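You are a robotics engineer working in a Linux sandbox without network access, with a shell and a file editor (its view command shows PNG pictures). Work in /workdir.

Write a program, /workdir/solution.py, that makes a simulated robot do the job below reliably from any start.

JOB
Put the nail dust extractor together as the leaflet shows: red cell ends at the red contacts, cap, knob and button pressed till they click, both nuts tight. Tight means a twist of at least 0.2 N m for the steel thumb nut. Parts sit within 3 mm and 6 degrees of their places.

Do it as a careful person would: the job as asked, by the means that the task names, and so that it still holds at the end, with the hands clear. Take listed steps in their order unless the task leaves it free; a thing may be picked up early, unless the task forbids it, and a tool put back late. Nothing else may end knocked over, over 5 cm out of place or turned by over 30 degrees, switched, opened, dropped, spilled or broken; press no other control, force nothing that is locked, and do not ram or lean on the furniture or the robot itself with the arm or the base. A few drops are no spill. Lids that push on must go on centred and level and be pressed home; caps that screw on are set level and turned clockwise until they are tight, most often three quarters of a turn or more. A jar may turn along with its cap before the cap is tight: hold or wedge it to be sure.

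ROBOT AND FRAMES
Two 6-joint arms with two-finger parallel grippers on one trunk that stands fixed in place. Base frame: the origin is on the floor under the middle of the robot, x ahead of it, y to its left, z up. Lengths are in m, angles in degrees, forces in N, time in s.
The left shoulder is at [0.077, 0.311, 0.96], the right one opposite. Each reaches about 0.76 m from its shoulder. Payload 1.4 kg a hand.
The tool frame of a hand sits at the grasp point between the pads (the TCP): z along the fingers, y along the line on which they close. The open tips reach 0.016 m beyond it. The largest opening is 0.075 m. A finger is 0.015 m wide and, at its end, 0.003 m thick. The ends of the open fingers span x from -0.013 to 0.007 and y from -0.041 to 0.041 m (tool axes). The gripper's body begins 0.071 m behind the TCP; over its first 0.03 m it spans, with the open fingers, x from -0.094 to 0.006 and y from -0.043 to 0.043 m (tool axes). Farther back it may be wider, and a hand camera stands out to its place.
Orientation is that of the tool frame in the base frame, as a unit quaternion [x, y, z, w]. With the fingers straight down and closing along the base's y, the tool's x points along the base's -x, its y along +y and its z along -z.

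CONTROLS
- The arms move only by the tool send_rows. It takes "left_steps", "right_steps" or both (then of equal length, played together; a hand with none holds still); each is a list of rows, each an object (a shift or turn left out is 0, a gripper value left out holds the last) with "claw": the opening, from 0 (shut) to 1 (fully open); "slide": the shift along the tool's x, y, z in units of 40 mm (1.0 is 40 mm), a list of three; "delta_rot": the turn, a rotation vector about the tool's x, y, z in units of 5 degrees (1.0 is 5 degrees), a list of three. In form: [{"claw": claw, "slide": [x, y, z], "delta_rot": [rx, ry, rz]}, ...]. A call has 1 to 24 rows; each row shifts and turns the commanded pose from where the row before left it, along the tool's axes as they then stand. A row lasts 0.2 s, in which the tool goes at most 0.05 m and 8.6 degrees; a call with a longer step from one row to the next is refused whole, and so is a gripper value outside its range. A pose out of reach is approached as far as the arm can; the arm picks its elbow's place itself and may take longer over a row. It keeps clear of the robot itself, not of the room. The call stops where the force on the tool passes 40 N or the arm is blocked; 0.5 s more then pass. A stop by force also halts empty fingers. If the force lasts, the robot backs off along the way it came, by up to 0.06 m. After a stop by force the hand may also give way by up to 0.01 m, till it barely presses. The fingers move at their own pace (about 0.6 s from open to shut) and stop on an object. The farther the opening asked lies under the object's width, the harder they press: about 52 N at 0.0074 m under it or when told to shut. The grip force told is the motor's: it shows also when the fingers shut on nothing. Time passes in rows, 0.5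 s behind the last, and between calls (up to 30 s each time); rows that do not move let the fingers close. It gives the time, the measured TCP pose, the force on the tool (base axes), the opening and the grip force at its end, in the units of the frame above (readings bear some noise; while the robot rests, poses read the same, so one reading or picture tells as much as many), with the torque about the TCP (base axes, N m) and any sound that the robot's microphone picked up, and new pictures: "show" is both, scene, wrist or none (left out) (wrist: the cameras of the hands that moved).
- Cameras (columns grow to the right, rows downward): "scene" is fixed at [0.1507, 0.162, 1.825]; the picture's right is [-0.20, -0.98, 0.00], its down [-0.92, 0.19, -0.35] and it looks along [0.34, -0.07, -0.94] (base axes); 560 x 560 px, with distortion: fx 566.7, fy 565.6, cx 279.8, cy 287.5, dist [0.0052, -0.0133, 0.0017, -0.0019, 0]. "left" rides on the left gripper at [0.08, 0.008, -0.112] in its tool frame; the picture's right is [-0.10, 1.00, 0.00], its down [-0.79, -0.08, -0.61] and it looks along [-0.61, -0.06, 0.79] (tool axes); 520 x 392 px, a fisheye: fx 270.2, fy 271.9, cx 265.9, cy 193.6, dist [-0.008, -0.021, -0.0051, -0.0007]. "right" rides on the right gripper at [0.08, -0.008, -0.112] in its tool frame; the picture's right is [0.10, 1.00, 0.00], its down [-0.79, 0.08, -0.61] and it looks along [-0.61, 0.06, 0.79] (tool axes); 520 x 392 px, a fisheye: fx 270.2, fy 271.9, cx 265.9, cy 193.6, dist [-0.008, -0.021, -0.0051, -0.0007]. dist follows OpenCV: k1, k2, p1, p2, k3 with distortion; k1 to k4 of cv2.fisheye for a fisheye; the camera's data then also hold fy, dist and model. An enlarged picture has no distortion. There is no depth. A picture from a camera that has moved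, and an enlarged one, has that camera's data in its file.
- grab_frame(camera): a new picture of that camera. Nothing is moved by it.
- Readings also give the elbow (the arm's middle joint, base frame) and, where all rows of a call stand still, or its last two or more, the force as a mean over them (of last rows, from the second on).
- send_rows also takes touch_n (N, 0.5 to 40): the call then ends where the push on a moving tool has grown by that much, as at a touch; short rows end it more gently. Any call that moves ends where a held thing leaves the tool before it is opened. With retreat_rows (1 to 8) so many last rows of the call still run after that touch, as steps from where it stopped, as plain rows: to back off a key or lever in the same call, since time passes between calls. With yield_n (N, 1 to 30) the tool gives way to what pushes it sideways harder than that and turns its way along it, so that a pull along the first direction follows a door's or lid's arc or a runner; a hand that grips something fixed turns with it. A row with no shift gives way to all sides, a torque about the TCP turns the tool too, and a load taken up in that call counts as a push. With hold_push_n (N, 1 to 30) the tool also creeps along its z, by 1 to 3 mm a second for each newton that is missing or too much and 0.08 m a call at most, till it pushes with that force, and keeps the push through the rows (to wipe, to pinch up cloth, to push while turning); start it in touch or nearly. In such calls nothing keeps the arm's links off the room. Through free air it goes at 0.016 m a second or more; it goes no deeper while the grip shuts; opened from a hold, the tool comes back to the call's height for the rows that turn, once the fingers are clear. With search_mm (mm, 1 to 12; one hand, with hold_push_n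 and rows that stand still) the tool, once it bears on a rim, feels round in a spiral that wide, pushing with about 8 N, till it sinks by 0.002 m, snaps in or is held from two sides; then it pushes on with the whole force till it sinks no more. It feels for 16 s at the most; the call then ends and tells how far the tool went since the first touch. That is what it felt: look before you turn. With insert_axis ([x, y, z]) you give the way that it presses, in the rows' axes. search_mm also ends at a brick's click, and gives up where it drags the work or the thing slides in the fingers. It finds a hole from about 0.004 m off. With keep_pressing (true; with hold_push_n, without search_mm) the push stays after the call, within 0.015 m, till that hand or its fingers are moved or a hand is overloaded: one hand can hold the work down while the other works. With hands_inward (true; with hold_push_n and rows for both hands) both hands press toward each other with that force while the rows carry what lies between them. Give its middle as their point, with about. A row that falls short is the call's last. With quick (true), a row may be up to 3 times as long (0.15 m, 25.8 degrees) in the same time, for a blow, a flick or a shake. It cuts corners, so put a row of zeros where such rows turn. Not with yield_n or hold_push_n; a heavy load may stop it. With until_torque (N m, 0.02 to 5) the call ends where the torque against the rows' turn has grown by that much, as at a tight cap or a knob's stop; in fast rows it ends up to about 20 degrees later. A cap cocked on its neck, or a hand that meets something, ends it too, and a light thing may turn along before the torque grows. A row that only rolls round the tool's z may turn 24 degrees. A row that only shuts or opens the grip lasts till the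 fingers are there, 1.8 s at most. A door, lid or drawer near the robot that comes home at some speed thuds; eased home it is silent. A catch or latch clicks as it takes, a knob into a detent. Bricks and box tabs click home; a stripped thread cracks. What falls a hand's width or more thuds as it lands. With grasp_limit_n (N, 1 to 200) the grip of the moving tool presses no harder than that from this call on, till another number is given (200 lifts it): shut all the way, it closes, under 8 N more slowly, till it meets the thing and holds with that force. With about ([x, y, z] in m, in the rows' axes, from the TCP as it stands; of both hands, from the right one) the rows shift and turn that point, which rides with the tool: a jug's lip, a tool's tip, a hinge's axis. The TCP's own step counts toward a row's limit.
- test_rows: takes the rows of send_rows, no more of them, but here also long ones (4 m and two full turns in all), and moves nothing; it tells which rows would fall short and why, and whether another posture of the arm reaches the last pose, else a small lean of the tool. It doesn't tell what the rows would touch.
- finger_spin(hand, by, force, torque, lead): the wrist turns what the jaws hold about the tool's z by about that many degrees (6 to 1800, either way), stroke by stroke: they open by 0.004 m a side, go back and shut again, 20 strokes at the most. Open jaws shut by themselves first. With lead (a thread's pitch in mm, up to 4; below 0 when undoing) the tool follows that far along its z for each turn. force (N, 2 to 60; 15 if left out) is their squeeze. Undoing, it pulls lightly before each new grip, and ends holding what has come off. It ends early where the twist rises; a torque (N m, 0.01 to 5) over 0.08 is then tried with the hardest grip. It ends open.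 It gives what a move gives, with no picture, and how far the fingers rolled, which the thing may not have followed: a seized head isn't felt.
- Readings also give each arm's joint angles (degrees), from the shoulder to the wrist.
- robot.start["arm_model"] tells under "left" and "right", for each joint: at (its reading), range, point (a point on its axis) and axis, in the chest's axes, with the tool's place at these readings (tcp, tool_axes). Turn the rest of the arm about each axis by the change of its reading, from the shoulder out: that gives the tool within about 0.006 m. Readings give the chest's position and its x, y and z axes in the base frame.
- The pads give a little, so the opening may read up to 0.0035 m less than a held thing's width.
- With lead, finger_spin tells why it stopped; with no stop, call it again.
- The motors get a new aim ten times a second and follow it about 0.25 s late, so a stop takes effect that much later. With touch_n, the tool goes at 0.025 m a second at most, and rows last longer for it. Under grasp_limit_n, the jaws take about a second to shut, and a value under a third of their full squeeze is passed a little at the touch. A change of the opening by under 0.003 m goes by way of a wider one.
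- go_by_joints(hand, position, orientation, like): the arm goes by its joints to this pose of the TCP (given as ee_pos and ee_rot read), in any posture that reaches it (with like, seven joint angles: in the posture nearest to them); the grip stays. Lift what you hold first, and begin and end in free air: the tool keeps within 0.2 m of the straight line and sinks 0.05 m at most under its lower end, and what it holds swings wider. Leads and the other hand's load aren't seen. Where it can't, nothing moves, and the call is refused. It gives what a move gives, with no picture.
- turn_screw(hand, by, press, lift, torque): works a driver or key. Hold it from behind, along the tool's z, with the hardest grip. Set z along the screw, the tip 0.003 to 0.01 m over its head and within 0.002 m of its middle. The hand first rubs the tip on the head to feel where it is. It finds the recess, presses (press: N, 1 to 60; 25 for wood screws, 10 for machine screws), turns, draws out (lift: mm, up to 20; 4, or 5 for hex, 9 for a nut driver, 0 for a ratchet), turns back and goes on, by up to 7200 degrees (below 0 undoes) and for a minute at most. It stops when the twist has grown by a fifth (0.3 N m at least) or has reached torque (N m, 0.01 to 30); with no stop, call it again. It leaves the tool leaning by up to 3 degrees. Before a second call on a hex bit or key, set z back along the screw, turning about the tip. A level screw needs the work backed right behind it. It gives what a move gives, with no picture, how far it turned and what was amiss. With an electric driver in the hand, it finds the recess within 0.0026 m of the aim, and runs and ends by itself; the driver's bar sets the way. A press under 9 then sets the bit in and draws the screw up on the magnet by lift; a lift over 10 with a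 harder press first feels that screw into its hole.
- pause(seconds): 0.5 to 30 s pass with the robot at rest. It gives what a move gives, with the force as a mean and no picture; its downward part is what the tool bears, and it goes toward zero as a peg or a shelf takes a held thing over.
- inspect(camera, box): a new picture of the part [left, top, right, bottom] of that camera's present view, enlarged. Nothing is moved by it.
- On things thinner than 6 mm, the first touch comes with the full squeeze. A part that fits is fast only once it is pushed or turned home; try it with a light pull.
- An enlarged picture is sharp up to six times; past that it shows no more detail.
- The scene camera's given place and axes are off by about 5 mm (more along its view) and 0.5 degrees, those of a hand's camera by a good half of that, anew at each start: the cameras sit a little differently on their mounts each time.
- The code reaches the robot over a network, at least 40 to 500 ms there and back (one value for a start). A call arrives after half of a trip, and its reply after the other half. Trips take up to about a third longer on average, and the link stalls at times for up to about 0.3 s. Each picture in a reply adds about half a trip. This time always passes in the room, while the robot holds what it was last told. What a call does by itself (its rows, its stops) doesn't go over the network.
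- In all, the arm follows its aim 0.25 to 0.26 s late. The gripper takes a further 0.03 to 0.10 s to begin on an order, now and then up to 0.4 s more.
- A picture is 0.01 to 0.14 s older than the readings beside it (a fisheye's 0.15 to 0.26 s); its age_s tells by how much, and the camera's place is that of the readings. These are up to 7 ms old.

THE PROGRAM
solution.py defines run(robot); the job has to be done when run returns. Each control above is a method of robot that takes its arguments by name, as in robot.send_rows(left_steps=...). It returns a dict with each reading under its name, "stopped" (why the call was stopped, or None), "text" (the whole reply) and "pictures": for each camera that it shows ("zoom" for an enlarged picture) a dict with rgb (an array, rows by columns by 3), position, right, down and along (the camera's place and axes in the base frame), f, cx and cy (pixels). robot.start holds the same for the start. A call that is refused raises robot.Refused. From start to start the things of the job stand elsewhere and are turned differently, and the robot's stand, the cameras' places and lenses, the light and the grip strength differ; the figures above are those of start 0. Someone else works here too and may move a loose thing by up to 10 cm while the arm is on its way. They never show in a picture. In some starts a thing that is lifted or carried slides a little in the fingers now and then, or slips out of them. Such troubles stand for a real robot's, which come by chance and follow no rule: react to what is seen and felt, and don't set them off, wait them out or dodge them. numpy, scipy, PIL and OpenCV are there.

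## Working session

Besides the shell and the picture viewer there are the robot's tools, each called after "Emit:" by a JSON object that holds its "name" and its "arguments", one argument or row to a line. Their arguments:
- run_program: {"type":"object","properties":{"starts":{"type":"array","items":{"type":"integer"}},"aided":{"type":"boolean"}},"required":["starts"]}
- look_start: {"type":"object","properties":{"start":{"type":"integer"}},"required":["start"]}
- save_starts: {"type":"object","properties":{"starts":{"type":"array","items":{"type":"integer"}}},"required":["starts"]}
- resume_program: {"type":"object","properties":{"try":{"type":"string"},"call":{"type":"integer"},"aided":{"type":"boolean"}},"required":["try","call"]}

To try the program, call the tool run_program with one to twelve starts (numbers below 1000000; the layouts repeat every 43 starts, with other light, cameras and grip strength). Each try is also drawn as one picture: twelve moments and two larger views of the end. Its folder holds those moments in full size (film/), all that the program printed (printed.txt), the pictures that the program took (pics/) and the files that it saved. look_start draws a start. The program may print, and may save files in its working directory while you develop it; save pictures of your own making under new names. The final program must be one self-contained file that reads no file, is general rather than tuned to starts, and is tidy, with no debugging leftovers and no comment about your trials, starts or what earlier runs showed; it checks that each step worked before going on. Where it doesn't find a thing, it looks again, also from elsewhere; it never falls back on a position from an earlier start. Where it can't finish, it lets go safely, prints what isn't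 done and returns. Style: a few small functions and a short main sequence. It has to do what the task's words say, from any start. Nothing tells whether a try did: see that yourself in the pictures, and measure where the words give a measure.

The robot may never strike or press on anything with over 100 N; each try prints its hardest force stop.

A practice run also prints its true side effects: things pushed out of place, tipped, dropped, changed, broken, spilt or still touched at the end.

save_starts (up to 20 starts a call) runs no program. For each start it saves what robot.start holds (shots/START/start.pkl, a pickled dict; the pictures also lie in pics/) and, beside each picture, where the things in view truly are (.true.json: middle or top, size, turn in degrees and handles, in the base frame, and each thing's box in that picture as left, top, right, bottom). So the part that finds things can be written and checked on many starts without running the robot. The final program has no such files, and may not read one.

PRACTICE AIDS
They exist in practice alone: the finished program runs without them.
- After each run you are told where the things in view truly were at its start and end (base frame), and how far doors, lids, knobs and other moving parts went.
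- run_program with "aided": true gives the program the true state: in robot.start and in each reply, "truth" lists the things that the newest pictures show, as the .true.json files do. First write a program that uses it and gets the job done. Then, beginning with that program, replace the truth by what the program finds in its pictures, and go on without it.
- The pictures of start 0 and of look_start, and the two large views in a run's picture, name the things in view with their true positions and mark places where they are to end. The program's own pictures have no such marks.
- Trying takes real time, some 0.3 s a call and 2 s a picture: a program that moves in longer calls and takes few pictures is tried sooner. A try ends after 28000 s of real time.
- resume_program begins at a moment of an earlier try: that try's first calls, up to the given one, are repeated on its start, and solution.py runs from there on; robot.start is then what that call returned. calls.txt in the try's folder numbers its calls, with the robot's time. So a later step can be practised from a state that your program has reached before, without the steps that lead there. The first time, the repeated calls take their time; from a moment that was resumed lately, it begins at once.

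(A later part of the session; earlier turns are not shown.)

```bash
cd /workdir; cat src/g_move.py src/h_fit.py
```

```text
# ---------------------------------------------------------------- taking parts and putting them down

def close_up(arm, kind, T, blockers):
    view = arm.look(apply(T, np.array([0, 0, kind.shape.height / 2])), kind.shape.radius + 0.012)
    view.blockers += blockers
    return view


def refine(kind, starts, view, cov, slide=18, enough=0.55):
    """Fits a part from each of some poses in turn, until the fit is good enough."""
    best = Fit(starts[0], 0.0, cov)
    for T in starts:
        if best.support < enough:
            best = max(best, fit_part(kind, T, view, cov, 2.5, slide), key=lambda f: f.support)
    tag = sys._getframe(1).f_code.co_name; note(tag, kind.name, best.support, offset(best.pose, starts[0]) * U, "shown", share_shown(kind, starts[0], view), "sd", np.sqrt(np.diag(best.cov)) * U); keep(tag + " " + kind.name, view, [(kind.shape, best.pose)], prior=starts[0], cov=cov)  # dbg
    return best


def check_place(bench, arm, part, doubt):
    """Corrects a part's pose by a close picture, unless little of it shows; False if it isn't there."""
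    view = close_up(arm, part.kind, part.pose, [bench.assembly])
    seen = refine(part.kind, [part.pose], view, doubt)
    if share_shown(part.kind, part.pose, view) < 0.25:
        return True
    if seen.support > 0.37:
        part.pose = levelled(seen.pose)
    return seen.support > 0.37


def relocate(bench, arm, part, reach):
    """Looks for a part within reach of where it was; False if it isn't there."""
    kind, centre = part.kind, np.r_[part.place[:2], max(part.place[2], MAT_TOP) - 2 * MM]
    view = arm.look(centre + [0, 0, kind.shape.height / 2], kind.shape.radius + reach)
    view.blockers.append(bench.assembly)
    before = bench.mat  # dbg
    if centre[2] < MAT_TOP + 0.015:
        bench.adjust_mat(view, centre)
    if norm((before - bench.mat)[:3, 3]) > MM: note("mat adjusted", (bench.mat - before)[:2, 3] / MM)  # dbg
    taken = [(p.kind.shape, p.pose) for p in bench.loose if p is not part]
    stayed = examine(bench, kind, part.pose, view)
    stayed.score += 0.05
    found = best_parts(bench, kind, guesses(kind, view, centre, reach + 0.01), taken, 1, 3) + [stayed] * int(stayed.score > LIKELY)
    keep("relocate " + kind.name, view, [(kind.shape, p.pose) for p in found], prior=part.pose)  # dbg
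    if found:
        best = max(found, key=lambda p: p.score)
        note("relocated", kind.name, best.score, offset(nearest_turn(kind, best.pose, part.pose), part.pose) * U, "z", best.place[2] * 1e3, "tilt", tilt_of(best.pose) / DEG)  # dbg
        part.pose = levelled(nearest_turn(kind, best.pose, part.pose))
    return bool(found)


def look_round(bench, arm, part):
    """Looks for a part that is not where it was from farther off, and forgets it if it isn't seen."""
    T = viewpoint(arm, part.place, 0.33)
    if T is not None:
        arm.set_grip(0)
        arm.travel(T)
    if not relocate(bench, arm, part, 0.13):
        note("lost", part.kind.name)  # dbg
        bench.loose.remove(part)


def close_in(bench, plan):
    """Brings the open hand over the part; False if that doesn't lie as the plan had it."""
    arm, part, kind = plan.arm, plan.part, plan.part.kind
    planned = part.pose = nearest_turn(kind, part.pose, plan.pick @ inv(plan.hold))
    plan.grasp = inv(planned) @ plan.pick

    def as_planned():
        change = offset(part.pose, planned)
        hand = apply(part.pose @ plan.grasp, gripper_shape(round(plan.opening)).points)
        return (norm(change[:3]) < 10 * MM and norm(change[3:]) < 7 * DEG
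                and bench.height(hand, MM) > -bench.depth(kind.shape, part.pose) - 3 * MM)

    over = raised(plan.pick, 0.1)
    if out_of_sight(bench, arm, over, part.pose):
        over = viewpoint(arm, part.place, 0.33, default=over)
    arm.set_grip(plan.opening)
    arm.travel(over, bench.headroom(arm, over))
    found = relocate(bench, arm, part, 0.025)
    if found and as_planned():
        arm.travel(raised(part.pose @ plan.grasp, max(kind.shape.height, 0.02) + 0.012), bench.headroom(arm, plan.pick))
        found = check_place(bench, arm, part, spread(2.5, 3))
    if not found:
        look_round(bench, arm, part)
    return found and as_planned()


def hover(arm, goal, gap=8 * MM):
    """Goes to where the shoulder alone lowers the tool by about that gap to the goal."""
    q = arm.leaning(goal)
    arm.go(arm.pose_at(q - np.eye(6)[1] * arm.swing(gap, q)), 0.008)


def settle(arm, goal, point):
    """Lowers the hand from just over a goal till a point of it is in its place."""
    extra = 0
    for within in np.array([1.1, 1.2, 1.3, 1.5, 1.8, 2.2, 2.6, 3]) * MM:
        angle, shoulder = arm.mend(goal, point, within), arm.q[1]
        if angle < -1.3 * arm.swing(within):
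            arm.sink(angle - arm.swing(5 * MM))
        elif angle > arm.swing(within):
            arm.sink(max(angle + extra, 0.05 * DEG))
            extra += 0.7 * (shoulder + angle - arm.q[1])
            if extra > DEG:
                break
        else:
            note("settled", offset(arm.pose, goal) * U)  # dbg
            return
    raise Trouble("the hand does not get to its place")


def shove(plan):
    arm, start = plan.arm, plan.part.pose @ plan.hold
    arm.set_grip(0)
    hover(arm, start)
    settle(arm, start, np.array([0, 0, 0.014]))
    plan.part.pose = plan.end
    arm.drive(start @ inv(plan.pick) @ plan.put)
    arm.go(frame(unit((plan.pick - plan.put)[:3, 3]) * 0.008 + [0, 0, 0.035]) @ arm.pose, 0.008)


def study_hold(bench, plan):
    """Finds how the part sits in the fingers, where it may have slid or swung."""
    arm = plan.arm
    kind, T, axis = plan.part.kind, arm.pose @ arm.held, arm.pose[:3, 1]
    if arm.opening < plan.width / 2:
        raise Trouble(f"the {kind.name} has slipped out of the fingers")
    starts = [moved(T, np.r_[0, 0, -slide * MM, axis * swing * DEG]) for slide, swing in product((0, 5), (0, 10, -10))]
    view = close_up(arm, kind, T, [bench.assembly] if kind is not FILTER else [])
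    if share_shown(kind, T, view) < 0.2:
        return
    seen = refine(kind, starts, view, spread(2, 3))
    held = inv(arm.pose) @ frame(0.005 * (seen.pose[:3, 3] - view.eye)) @ seen.pose  # blur makes it look nearer
    if seen.support < 0.35 or tilt_of(plan.hold @ held) > 16 * DEG:
        raise Trouble(f"the {kind.name} does not sit well in the fingers")
    arm.held = held


def pick_up(bench, plan):
    arm, part, kind = plan.arm, plan.part, plan.part.kind
    middle = np.array([0, 0, np.mean(kind.band) * MM])
    arm.set_grip(plan.opening)
    hover(arm, part.pose @ plan.grasp)
    if not check_place(bench, arm, part, spread([2, 2, 1.5], 2)):
        raise Trouble(f"the {kind.name} is not between the fingers")
    settle(arm, part.pose @ plan.grasp, apply(inv(plan.hold), middle))
    held = inv(arm.pose) @ part.pose @ plan.grasp @ inv(plan.hold)
    arm.set_grip(0)
    note("closed", arm.opening, plan.width)  # dbg
    if abs(arm.opening + 1.2 - plan.width) > 3:
        raise Trouble(f"the fingers have missed the {kind.name}")
    held[1, 3] -= apply(held, middle)[1]
    arm.load, arm.held = kind, held
    bench.loose.remove(part)
    arm.rise(0.03)
    study_hold(bench, plan)


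def let_go(bench, plan, opening):
    """Leaves the part where it is and lifts the fingers clear."""
    arm = plan.arm
    plan.part.pose, arm.load = levelled(arm.pose @ arm.held), None
    bench.loose.append(plan.part)
    arm.set_grip(opening)
    arm.withdraw(0.05)


def lower(arm, height):
    """Lowers the part in the hand towards a height till it bears on something."""
    for _ in range(4):
        before = arm.pose[2, 3]
        arm.sink(arm.swing(max((arm.pose @ arm.held)[2, 3] - height, 0) + 3 * MM))
        if before - arm.pose[2, 3] < 1.5 * MM:
            break


def put_down(bench, plan, place, opening):
    """Sets the part in the hand on the table."""
    arm = plan.arm
    arm.travel(raised(place, 0.025) @ inv(arm.held), bench.headroom(arm, place))
    with suppress(Trouble):
        study_hold(bench, plan)
    hover(arm, place @ inv(arm.held))
    lower(arm, place[2, 3])
    note("put down", offset(arm.pose @ arm.held, place) * U)  # dbg
    let_go(bench, plan, opening)
# ---------------------------------------------------------------- fitting parts

PECKS = [(0, 0), (0, 0), (1.3, 0), (-1.3, 0), (2.5, 0), (0.5, 1.2), (0.5, -1.2), (-2.5, 0)]  # mm along and across the sight
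THREAD = 5.5 * MM  # how far over its seat a nut stands when it has just taken
LEDGE = 78.7 * MM  # just over the frame's middle bar


def wide_view(bench, arm, blockers=()):
    view = arm.look(apply(bench.housing, np.array([0, 0, 0.04])), 0.13)
    view.blockers += blockers
    return view


def study_housing(bench, arm, blockers=()):
    """The housing's pose as this hand finds it here, even if it has been moved."""
    view = wide_view(bench, arm, blockers)
    housing = sight_housing(bench, arm, view)
    if housing is None:
        bench.calibration.loosen(40, 8)
        housing = sight_housing(bench, arm, view)
    if housing is None:
        raise Trouble("the housing is not seen")
    return housing


def shift_housing(bench, plan):
    arm = plan.arm
    arm.travel(raised(plan.pick, 0.1))
    plan.part.pose = study_housing(bench, arm)
    try:
        shove(plan)
    finally:
        bench.calibration.housing = plan.part.pose
        bench.calibration.loosen(15, 8)
    arm.travel(viewpoint(arm, plan.end[:3, 3], 0.3, default=raised(arm.pose, 0.08)))
    study_housing(bench, arm)


def study_seat(bench, arm, step, housing):
    """Finds the seat in a picture of the whole housing and a close one."""
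    wide = wide_view(bench, arm, [(step.kind.shape, arm.pose @ arm.held)])
    close = arm.look(raised(housing @ step.seat, step.entry * MM / 2)[:3, 3], step.kind.shape.radius + 0.025)
    close.blockers = wide.blockers
    seen = fit(bench.shape, housing, [wide, close], spread(2, 0.3), (7, 3.5, 2, 1.3))
    note("seat", seen.support, offset(seen.pose @ step.seat, housing @ step.seat) * U); keep("seat wide", wide, [(bench.shape, seen.pose)]); first = seen.pose  # dbg
    if step.guide:
        seen = fit(step.guide, seen.pose, [close], spread([0.45, 0.45, 0.05], [0.02, 0.02, 0.3]), (5, 2.5, 1.5))
        note("guide", seen.support, offset(seen.pose @ step.seat, first @ step.seat) * U)  # dbg
    keep("seat", close, [(step.guide or bench.shape, seen.pose), (step.kind.shape, arm.pose @ arm.held)])  # dbg
    return nearest_turn(step.kind, seen.pose @ step.seat, arm.pose @ arm.held)


def line_up(bench, arm, step, housing, peck):
    """Brings the part to just over its seat; gives that and the shoulder's turn down to the entry."""
    seat = nearest_turn(step.kind, housing @ step.seat, arm.pose @ arm.held)
    sight = unit((seat - arm.pose @ arm.mount)[:3, 3] * [1, 1, 0])
    shift = frame((peck[0] * sight + peck[1] * np.cross([0, 0, 1], sight) + [0, 0, step.entry]) * MM)
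    hover(arm, shift @ seat @ inv(arm.held))
    for _ in range(3):
        seat, before = study_seat(bench, arm, step, housing), arm.q
        angle = arm.mend(shift @ seat @ inv(arm.held), arm.held[:3, 3], 0.5 * MM)
        if arm.q is before:
            break
    return seat, angle


def height_over(arm, seat):
    """How many mm the part in the hand stands over its seat."""
    note("   at", offset(arm.pose @ arm.held, seat) * U)  # dbg
    return (arm.pose @ arm.held - seat)[2, 3] / MM


def enter(arm, step, seat, angle):
    """Lowers the part by that turn of the shoulder and on into what guides it; False if it bears on that."""
    arm.sink(angle + arm.swing(4 * MM))
    for force in 6, 12:
        if height_over(arm, seat) > step.entry - 3:
            arm.push(arm.held[:3, 3], force)
    return height_over(arm, seat) < step.entry - 3


def press_in(bench, plan, step, seat, angle):
    """Lowers the part into its seat and presses it home; False if it doesn't go in."""
    arm, point = plan.arm, plan.arm.held[:3, 3]
    if not enter(arm, step, seat, angle):
        return False
    arm.play(arm.lead(arm.line(arm.pose, seat @ inv(arm.held), 0.004)))
    arm.rest()
    for force in (10, 18, 28) if step.clicks else (6, 11):
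        arm.push(point, force)
        if arm.clicks > 0 if step.clicks else height_over(arm, seat) < 2.5:
            step.clicks and height_over(arm, seat)  # dbg
            return True
    return False


def hold_over(bench, plan, step, seat, angle):
    """Lowers a filter as far as the fingers fit, to be dropped into its pocket from there."""
    arm = plan.arm
    tips = apply(step.seat @ inv(arm.held), gripper_shape(round(plan.width)).points)[:, 2].min()
    arm.sink(angle - arm.swing(LEDGE - tips - step.entry * MM))
    settle(arm, raised(seat, LEDGE - tips) @ inv(arm.held), arm.held[:3, 3])
    height_over(arm, seat)  # dbg
    return True


def start_thread(bench, plan, step, seat, angle):
    """Lowers a nut over the tip of its stud and gives it a first turn; False if it bears on the stud."""
    arm, point = plan.arm, plan.arm.held[:3, 3]
    if not enter(arm, step, seat, angle):
        return False
    arm.push(point, 5)
    height_over(arm, seat)  # dbg
    twist(arm, point, min(plan.goal.runs(plan.way)[0].span, 90), 0.25)
    return True


def insert(bench, plan, step):
    """Takes the part in the hand to its seat, trying round about it till it goes in."""
    arm, kind, seat = plan.arm, step.kind, raised(plan.put @ inv(plan.hold), -step.drop * MM)
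    finish, arm.clicks = {FILTER: hold_over, NUT: start_thread}.get(kind, press_in), 0
    arm.travel(raised(seat, (step.entry + 25) * MM) @ inv(arm.held), bench.headroom(arm, seat @ inv(arm.held)))
    for peck in PECKS:
        study_hold(bench, plan)
        housing = study_housing(bench, arm, [(kind.shape, arm.pose @ arm.held)])
        seat, angle = line_up(bench, arm, step, housing, peck)
        if finish(bench, plan, step, seat, angle):
            return
        keep("missed", arm.look(apply(arm.pose, arm.held[:3, 3]), kind.shape.radius + 0.02), [(kind.shape, arm.pose @ arm.held), (bench.shape, housing)])  # dbg
        arm.rise((step.entry + 14 - height_over(arm, seat)) * MM)
    raise Trouble(f"the {kind.name} does not go in")


def check_seat(bench, arm, part, step):
    """Looks at a part that has been left at its seat, and notes it as fitted unless it lies high or askew."""
    kind = step.kind
    arm.set_grip(WIDEST)
    housing = study_housing(bench, arm, [(kind.shape, part.pose)])
    seat = raised(nearest_turn(kind, housing @ step.seat, part.pose), THREAD if kind is NUT else 0)
    view = close_up(arm, kind, seat, [(bench.shape, housing)])
    turns = [seat @ spot(yaw=yaw) for yaw in ((0, 13, 26, 39) if kind is FAN else (0,))]
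    firm = spread([1, 1, 1.5 if kind is NUT else 0.15], [0.08, 0.08, 5 if kind is FAN else 1])
    seated = refine(kind, turns, view, firm, slide=0, enough=1)
    free = refine(kind, [raised(seated.pose, height * MM) for height in (0, 4, 8)], view, spread([1.5, 1.5, 3], 4), 8, enough=1)
    astray = norm(apply(free.pose, kind.shape.points) - apply(seated.pose, kind.shape.points), axis=1).max()
    note("rise", astray / MM, seated.support, free.support)  # dbg
    if seated.support < 0.33 or (astray > 3 * MM and seated.support < 0.78 * free.support):
        part.pose = free.pose
    else:
        bench.loose.remove(part)
        yaw = yaw_of(inv(housing @ step.seat) @ seated.pose) / DEG if kind is FAN else 0
        bench.set_placed({**bench.placed, step: step.seat @ spot(yaw=yaw)})
```

```bash
cd /workdir; cat src/d_arm.py src/i_nut.py
```

```text
# ---------------------------------------------------------------- calibration

def bend(q, errors):
    """What the true joint angles have beyond their readings: offsets, and a sag under the arm's weight."""
    sag = np.zeros((3, 6))
    sag[[0, 1, 1, 2], [1, 1, 2, 3]] = errors[6:10]
    return errors[:6] + np.sin(pitches(q)) @ sag


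def true_pose(side, q, errors):
    return frame(errors[10:13]) @ forward(side, q + bend(q, errors)) @ frame(errors[13:16], rot(*errors[16:]))


class Calibration:
    """A Kalman filter over the housing's pose and the errors of both arms."""

    DOUBT = np.r_[[2.5 * DEG] * 6, [0.7 * DEG] * 4, [3 * MM] * 3, [0.8 * MM] * 3, [0.3 * DEG] * 3]
    SLOT = {"left": slice(6, 25), "right": slice(25, 44)}

    def __init__(self):
        self.housing, self.errors = frame((0, 0, MAT_TOP)), {side: np.zeros(19) for side in SIGN}
        self.cov = np.diag(np.r_[np.zeros(6), self.DOUBT, self.DOUBT] ** 2)

    def loosen(self, shift, turn):
        """Allows for the housing to have slid by so many mm and degrees."""
        self.cov[:6, :6] += spread([shift, shift, 0], [0, 0, turn])

    def expect_at(self, T):
        """Takes a rough pose for that of the housing."""
        self.housing = frame((*T[:2, 3], MAT_TOP), rot(z=yaw_of(T)))
        self.loosen(20, 2.5)

    def expect(self, side, q):
        """How the housing's apparent pose depends on the state, and its covariance."""
        pose = true_pose(side, q, self.errors[side])
        A = np.eye(6, 44)
        A[:, self.SLOT[side]] = derivative(lambda e: pose @ inv(true_pose(side, q, e)) @ self.housing, self.errors[side])
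        tool = A[:, self.SLOT[side]][:, 13:]
        return A, A @ self.cov @ A.T + tool @ spread(0.4, 0.12) @ tool.T

    def update(self, side, q, seen):
        A, cov = self.expect(side, q)
        gain = self.cov @ A.T @ inv(cov)
        step = gain @ offset(seen.pose, self.housing)
        self.cov -= gain @ (cov - seen.cov) @ gain.T
        self.housing = moved(self.housing, step[:6])
        self.errors = {name: self.errors[name] + step[slot] for name, slot in self.SLOT.items()}


# ---------------------------------------------------------------- the arms

STIFFNESS = np.array([80, 80, 80, 10, 10, 10])
FRICTION = np.array([0.45, 1.15, 1.1, 1.15, 1.05, 0.85]) * DEG
RUN_UP = np.array([0, 0, 0, -1.4, 1.5, 1.5]) * DEG
TRAVEL_HEIGHT, WIDEST = 0.92, 75


def lag(q, way):
    """By how much each joint trails its command while it turns that way."""
    reach = np.sin(pitches(q)) @ [UPPER, FORE, 0.074]
    falling, rising = [0.6, 0.2 + 4.6 * reach, 1.3, 1.35, 1.22, 0.95], [0.6, 0.4 + 2.8 * reach, 0.85, 1.3, 1.22, 0.95]
    return np.where(way > 0, rising, falling) * np.sign(way) * DEG


def between(a, b, count):
    return [a + (b - a) * (k + 1) / count for k in range(count)]


def size_of(A, B):
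    """A step's length in rows."""
    step = offset(B, A)
    return max(norm(step[:3]) / 0.045, norm(step[3:]) / (8 * DEG))


def row_towards(command, T):
    """A row, and the command that it leaves; the robot counts in tenths of a mm and hundredths of a degree."""
    step = inv(command) @ T
    shift, turn = step[:3, 3].round(4), (rotvec(step[:3, :3]) / DEG).round(2)
    return {"slide": (shift / 0.04).tolist(), "delta_rot": (turn / 5).tolist()}, command @ frame(shift, rot(*turn * DEG))


class Arm:
    """Moves one arm in true coordinates, leading each soft joint by the lag that its friction causes."""

    def __init__(self, robot, side, calibration):
        self.robot, self.side, self.calibration = robot, side, calibration
        self.lens = robot.start["pictures"][side]
        self.mount = inv(read_pose(robot.start, side)) @ camera_pose(self.lens)
        self.slack, self.white = FRICTION, 5.25
        self.clicks, self.load, self.held = 0, None, None  # the kind of part in the fingers, and its pose in the tool
        self.take(robot.start, resync=True)

    def take(self, reading, resync=False):
        self.reading, self.q = reading, read_joints(reading, self.side)
        self.opening = reading[self.side + "_grip_width"] / MM
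        self.clicks += "heard: snap" in reading["text"]
        self.halted = reading["stopped"] or ("out of reach" if "approached as far as" in reading["text"] else None)
        if resync or self.halted:
            self.aim, self.command = self.q, read_pose(reading, self.side)
        if reading["stopped"]: note(self.side, "STOP", reading["stopped"])  # dbg
        trace(self, reading)  # dbg

    def pose_at(self, q):
        return true_pose(self.side, q, self.calibration.errors[self.side])

    @property
    def pose(self):
        return self.pose_at(self.q)

    def joints(self, T):
        """The readings at which the tool truly is at T, and the angle that is then left to spare."""
        errors = self.calibration.errors[self.side]
        true = inverse(self.side, frame(-errors[10:13]) @ T @ inv(frame(errors[13:16], rot(*errors[16:]))))
        q = true - bend(true - bend(true, errors), errors)
        return q, np.minimum(leeway(q), true[..., 2] - LOW[2] + 5 * DEG)

    def leaning(self, T):
        """Joints for the place of T, with the fingers tilted outward as far as the reach demands."""
        axis = unit(np.cross(T[:3, 3] - BASE[self.side], [0, 0, 1]))
        for lean in np.arange(0, 60) * DEG:
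            q, spare = self.joints(moved(T, np.r_[0, 0, 0, axis * lean]))
            if spare > 1.5 * DEG:
                return q
        raise Trouble("a place is out of reach")

    def rates(self, q, point):
        """How a point fixed to the tool shifts, and the tool turns, with each joint."""
        return derivative(lambda x: self.pose_at(x) @ frame(point), q)

    def give(self, q, force, point=(0, 0, 0)):
        """How far the joints yield to a force that presses a point of the tool down."""
        return self.rates(q, point)[2] * -force / STIFFNESS

    def rows(self, aims):
        """Rows that take the command through these joint angles, with what each of them aims at."""
        aim, command, rows = self.aim, self.command, []
        for goal in (np.clip(goal, LOW, HIGH) for goal in aims):
            count = int(max(1.1 * size_of(command, forward(self.side, goal)), np.abs(goal - aim).max() / (10 * DEG))) + 1
            for aim in between(aim, goal, count):
                row, command = row_towards(command, forward(self.side, aim))
                rows.append((row, aim, command))
        return rows

    def send(self, rows, **options):
        try:
            self.take(self.robot.send_rows(**{self.side + "_steps": rows}, **options))
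        except self.robot.Refused as refusal:
            self.take(self.reading, resync=True)
            raise Trouble(f"a move was refused: {refusal}") from refusal

    def play(self, aims, **options):
        """Commands these joint angles in turn, and beyond them what it takes to bear the load."""
        rows = self.rows([aim - self.give(aim, self.load.weight) for aim in aims] if self.load else aims)
        for start in range(0, len(rows), 24):
            batch = rows[start:start + 24]
            _, self.aim, self.command = batch[-1]
            self.send([row for row, _, _ in batch], **options)
            if self.halted:
                raise Trouble(f"the {self.side} arm was stopped: {self.halted}")

    def lead(self, path):
        """The commands under which the joints keep to a path."""
        return [q + lag(q, step * (np.abs(step) > 0.02 * DEG)) for q, step in zip(path, np.diff([self.q, *path], axis=0))]

    def follow(self, path):
        """Runs a path of joint angles through free air."""
        last = path[-1] - [self.q, *path][max(len(path) - 4, 0)]  # dbg
        aims = self.lead(path)
        self.play(aims + [aims[-1]] * 2 + [path[-1]])
        note("    follow", (path[-1] - self.q) / DEG, last / DEG, np.abs(lag(path[-1], last)) / DEG, self.q[2] / DEG)  # dbg

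    def off_deck(self, T):
        """A pose in free air, moved ahead if it brings the hand close to the robot's body."""
        for _ in range(3):
            T = frame((np.clip(0.025 - body_gap(forward(self.side, self.leaning(T)), self.opening), 0, 0.015), 0, 0)) @ T
        return T

    def line(self, A, B, pace=0.02, swerve=False):
        """Joint angles along a straight line, for so many m a row."""
        step = offset(B, A)
        count = int(max(norm(step[:3]) / pace, norm(step[3:]) / (200 * DEG * pace))) + 2
        poses = [moved(A, part) for part in between(np.zeros(6), step, count)]
        return [self.leaning(self.off_deck(T) if swerve else T) for T in poses]

    def go(self, goal, pace=0.02):
        self.follow(self.line(self.pose, goal, pace))

    def rise(self, height):
        self.go(self.off_deck(raised(self.pose, height)), 0.008)

    def drive(self, goal):
        """Goes along a line against a drag, leading each joint the farther the more it trails."""
        path, extra = self.line(self.pose, goal, 0.004), 0
        aims = self.lead(path)
        for end in (min(k, len(path)) for k in range(3, len(path) + 20, 3)):
            self.play([aim + extra for aim in aims[end - 3:end][-1 if end == len(path) else 0:] + [aims[end - 1]] * 2])
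            extra = np.clip(extra + 0.8 * (path[end - 1] - self.q), -12 * DEG, 12 * DEG)
            note("  drive", end, len(path), extra / DEG, offset(self.pose, goal)[:3] / MM)  # dbg
            if end == len(path) and norm((self.pose - goal)[:3, 3]) < 4 * MM:
                break
        self.rest()

    def lifted(self, q, floor):
        """The joints with the shoulder raised till the fingers and what they hold are above a height."""
        points = apply(self.held, self.load.shape.points) if self.load else np.array([[0, 0, 0.016]])
        return q + np.eye(6)[1] * self.swing(min(apply(self.pose_at(q), points)[:, 2].min() - floor, 0), q)

    def route(self, goal, height):
        """Joint angles that lead up to a height, across and down to the goal."""
        here = self.pose
        up = self.line(here, raised(here, height - here[2, 3]), 0.03, True) if here[2, 3] < height else [self.q]
        down = self.line(raised(goal, height - goal[2, 3]), goal, 0.025, True) if goal[2, 3] < height else []
        over = self.leaning(self.off_deck(raised(goal, max(height - goal[2, 3], 0))))
        count = int(1.4 * max(size_of(self.pose_at(up[-1]), self.pose_at(over)), np.abs(over - up[-1]).max() / (9 * DEG))) + 2
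        across = [up[-1] + (over - up[-1]) * (1 - np.cos(a)) / 2 for a in between(0, np.pi, count)]
        return up + [self.lifted(q, height - 0.035) for q in across[:-1]] + [over] + down

    def travel(self, goal, height=TRAVEL_HEIGHT):
        self.follow(self.route(goal, height))

    def mend(self, goal, point, within):
        """Turns the wrist till the shoulder alone can bring a point of the tool to its place at the goal, and
        gives that turn of the shoulder. A stuck joint can't make a small step, so it backs off for a run-up."""
        for attempt in range(10):
            rates = self.rates(self.q, point)
            miss = offset(goal @ frame(point), self.pose @ frame(point))
            if norm(miss[:3]) > 0.04 or norm(miss[3:]) > 15 * DEG:
                raise Trouble("the hand is far from its place")
            step = np.linalg.solve(rates[np.ix_([0, 1, 2, 5], [1, 3, 4, 5])], miss[[0, 1, 2, 5]])
            step = np.r_[0, step[0], 0, step[1:]]
            wrong = np.abs(step) * [0, 0, 0, 0.25, 0.18, 0.06] > within * max(1, attempt / 3)
            note("  mend", attempt, step / DEG, "tilt", (miss - rates @ step)[3:5] / DEG, "dz", miss[2] / MM, self.slack[3:] / DEG)  # dbg
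            if not wrong.any() or attempt == 9:
                return step[1]
            gap = -max(miss[2], step[1] * rates[2, 1])
            if gap < 2.5 * MM:
                self.sink(self.swing(gap - (7 + 2 * attempt) * MM))
                continue
            start, end = self.q + (step + RUN_UP) * wrong, self.q + step * wrong
            lead = np.sign(RUN_UP) * wrong
            self.play(between(self.q, start + lead * FRICTION, 2) + [start + lead * FRICTION]
                      + between(start - lead * self.slack, end - lead * self.slack, 5) + [end - lead * self.slack] * 2 + [end])
            self.slack = np.clip(self.slack + 0.7 * lead * (self.q - end), 0.3 * FRICTION, 2 * FRICTION)

    def swing(self, depth, q=None):
        """The turn of the shoulder that lowers the hand by that much."""
        return -depth / self.rates(self.q if q is None else q, np.zeros(3))[2, 1]

    def sink(self, angle):
        """Lowers the hand by the shoulder alone, or lifts it."""
        start, turn = self.q, np.eye(6)[1] * angle
        path = between(start + 0.7 * lag(start, turn), start + turn + lag(start, turn), int(abs(angle) / (0.25 * DEG)) + 2)
        self.play(path + [path[-1]] * 2)
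        note("  sink", angle / DEG, (self.q - start) / DEG)  # dbg
        self.rest()

    def rest(self):
        """Lets the command go to where the arm stands."""
        self.play([self.q])

    def push(self, point, force):
        """Presses a point of the tool straight down."""
        twist = self.give(self.q, force, point)
        twist += FRICTION * np.clip(twist / FRICTION, -1, 1) * 0.7
        start = self.q
        self.play(between(start, start + twist, int(force / 3) + 3) + [start + twist] * 2)
        note("  push", force, offset(self.pose @ frame(point), self.pose_at(start) @ frame(point)) * U, self.reading[self.side + "_contact_force"])  # dbg
        self.play(between(start + twist, self.q, 3))

    def set_grip(self, opening, **options):
        self.send([{"claw": float(np.clip(opening / WIDEST, 0, 1))}], **options)

    def look(self, centre, radius):
        """An enlarged picture of a ball in the room."""
        pose, lens = self.pose @ self.mount, self.lens
        way = apply(inv(pose), centre)
        angle = np.arctan2(norm(way[:2]), way[2])
        angle *= 1 + lens["dist"] @ angle ** np.array([2, 4, 6, 8])
        middle = np.array([lens["cx"], lens["cy"]]) + lens["f"] * angle * unit(way[:2])
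        half = int(np.clip(lens["f"] * np.arctan(radius / norm(way)), 44, 150))
        left, top = np.clip(middle - half, 0, np.array(lens["rgb"].shape[1::-1]) - 2 * half).astype(int).tolist()
        reply = self.robot.inspect(camera=self.side, box=[left, top, left + 2 * half, top + 2 * half])
        tell(reply)  # dbg
        return View(reply["pictures"]["zoom"], pose, [(gripper_shape(round(self.opening)), self.pose), (DECK, spot())], self.white)

    def jump(self, T):
        """Goes to a pose as it reads, by the joints; this also tells where the command stands."""
        try:
            self.take(self.robot.go_by_joints(hand=self.side, position=T[:3, 3].tolist(),
                                              orientation=Rotation.from_matrix(T[:3, :3]).as_quat().tolist()))
        except self.robot.Refused:
            note("jump refused")  # dbg
            return
        if not self.halted:
            self.aim, self.command = inverse(self.side, T), T

    def withdraw(self, height):
        """Lifts the hand into free air."""
        self.rise(height)
        self.jump(forward(self.side, self.q))
# ---------------------------------------------------------------- the nuts

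Run = namedtuple("Run", "cost start opening span")


class Strokes(Holds):
    """The holds on a nut from which the hand can turn it clockwise."""

    def runs(self, way):
        """The options for a way to hold it, with the degrees through which the hand can turn from there; the best first."""
        options, hold, runs = list(self.options(way)), hold_pose(self.kind, *way[1:]), []
        limit = min([cost for cost, _, _ in options], default=0) + 2.5
        turns = {round(yaw_of(inv(self.pose) @ option[1] @ inv(hold)) / DEG / 15) % ROUND: option
                 for option in options if option[0] < limit}
        for turn, (cost, T, opening) in turns.items():
            span = 15 * next(k for k in range(ROUND) if k == 12 or (turn - k - 1) % ROUND not in turns)
            runs += [Run(cost + 120 / span, T, opening, span)] if span else []
        return sorted(runs, key=lambda run: run.cost)

    def best(self, way):
        if way not in self.known:
            self.known[way] = (self.runs(way) + [(np.inf, None, None)])[0][:3]
        return self.known[way]

    def longest(self):
        """The arm and the run that serve best for many strokes."""
        runs = [(run.span - 20 * run.cost - abs(way[2]) / 3, way[0], run)
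                for way in sorted(self.ways, key=self.floor)[:20] for run in self.runs(way)]
        if not runs:
            raise Trouble("a nut is out of reach")
        return max(runs, key=lambda run: run[0])[1:]


def arc(arm, start, centre, angle, pace=7):
    """Joint angles that turn the tool clockwise about an upright axis, by pace degrees a row, while it can follow."""
    poses = [frame(centre) @ spot(yaw=-yaw) @ frame(-centre) @ start for yaw in between(0, angle, int(abs(angle) / pace) + 1)]
    return [q for q, _ in takewhile(lambda joints: joints[1] > 2 * DEG, map(arm.joints, poses))]


def twist(arm, point, angle, torque, pace=7):
    """Turns the nut at a point of the tool, pushing it lightly down; True if it resists with that torque."""
    path = arc(arm, arm.pose, apply(arm.pose, point), angle, pace)
    aims = [aim + arm.give(q, 3.5, point) for aim, q in zip(arm.lead(path), path)]
    before, moment = arm.pose @ frame(point), arm.reading[arm.side + "_moment"]  # dbg
    with suppress(Trouble):
        arm.play(aims + aims[-1:], until_torque=torque)
    resists = "torque" in (arm.halted or "")
    note("  twist", angle, len(path), resists, offset(arm.pose @ frame(point), before) * U, "M", moment, arm.reading[arm.side + "_moment"], "F", arm.reading[arm.side + "_contact_force"], arm.opening)  # dbg
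    arm.rest()
    return resists


def stroke(bench, arm, step, hold, span, firm):
    """Swings the open hand back, takes the nut afresh and turns it; True if it resists."""
    seat = bench.housing @ step.seat
    back = (yaw_of(seat @ hold @ inv(arm.pose)) / DEG + 60) % 360 - 60
    arm.follow(arc(arm, seat @ hold, seat[:3, 3], back)[::-1] + [arm.leaning(seat @ hold)] * 2)
    sight_housing(bench, arm, wide_view(bench, arm))
    note("stroke", firm, "hand", offset(arm.pose, bench.housing @ step.seat @ hold) * U)  # dbg
    if norm((bench.housing @ step.seat @ hold - arm.pose)[:3, 3]) > 5 * MM:
        settle(arm, bench.housing @ step.seat @ hold, inv(hold)[:3, 3])
    arm.set_grip(0, grasp_limit_n=40 if firm else 20)
    if abs(arm.opening - 24.5) > 3:
        raise Trouble("the fingers have missed the nut")
    point = (inv(arm.pose) @ bench.housing @ step.seat)[:3, 3] * [1, 0, 1]
    return twist(arm, point, 20, 0.28, 1.2) if firm else twist(arm, point, span, 0.15)


def tighten(bench, step):
    """Turns a nut in light strokes till it resists; True once it also withstands a slow, firm one."""
    note("===== tighten")  # dbg
    strokes = Strokes(bench, Part(NUT, step.seat), bench.housing @ step.seat, seated=True)
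    arm, run = strokes.longest()
    note("plan strokes", arm.side, run.cost, run.span, "tilt", 180 - tilt_of(run.start) / DEG)  # dbg
    hold, firm, misses = inv(strokes.pose) @ raised(run.start, -1.5 * MM), False, 0
    bench.make_room(arm)
    arm.set_grip(48)
    for count in range(3200 // run.span + 10):
        try:
            if misses or not count:
                arm.travel(raised(bench.housing @ step.seat, 0.04) @ hold)
                arm.go(raised(study_housing(bench, arm) @ step.seat, 0.01) @ hold, 0.008)
            resists, misses = stroke(bench, arm, step, hold, run.span, firm), 0
        except Trouble as trouble:
            note("TROUBLE", trouble)  # dbg
            resists, misses = False, misses + 1
        arm.set_grip(48, grasp_limit_n=200)
        if resists or misses:
            arm.withdraw(0.05 if firm or misses else 0.015)
        if resists and firm or misses == 3:
            return resists
        firm = resists
    arm.withdraw(0.05)
    return False
```

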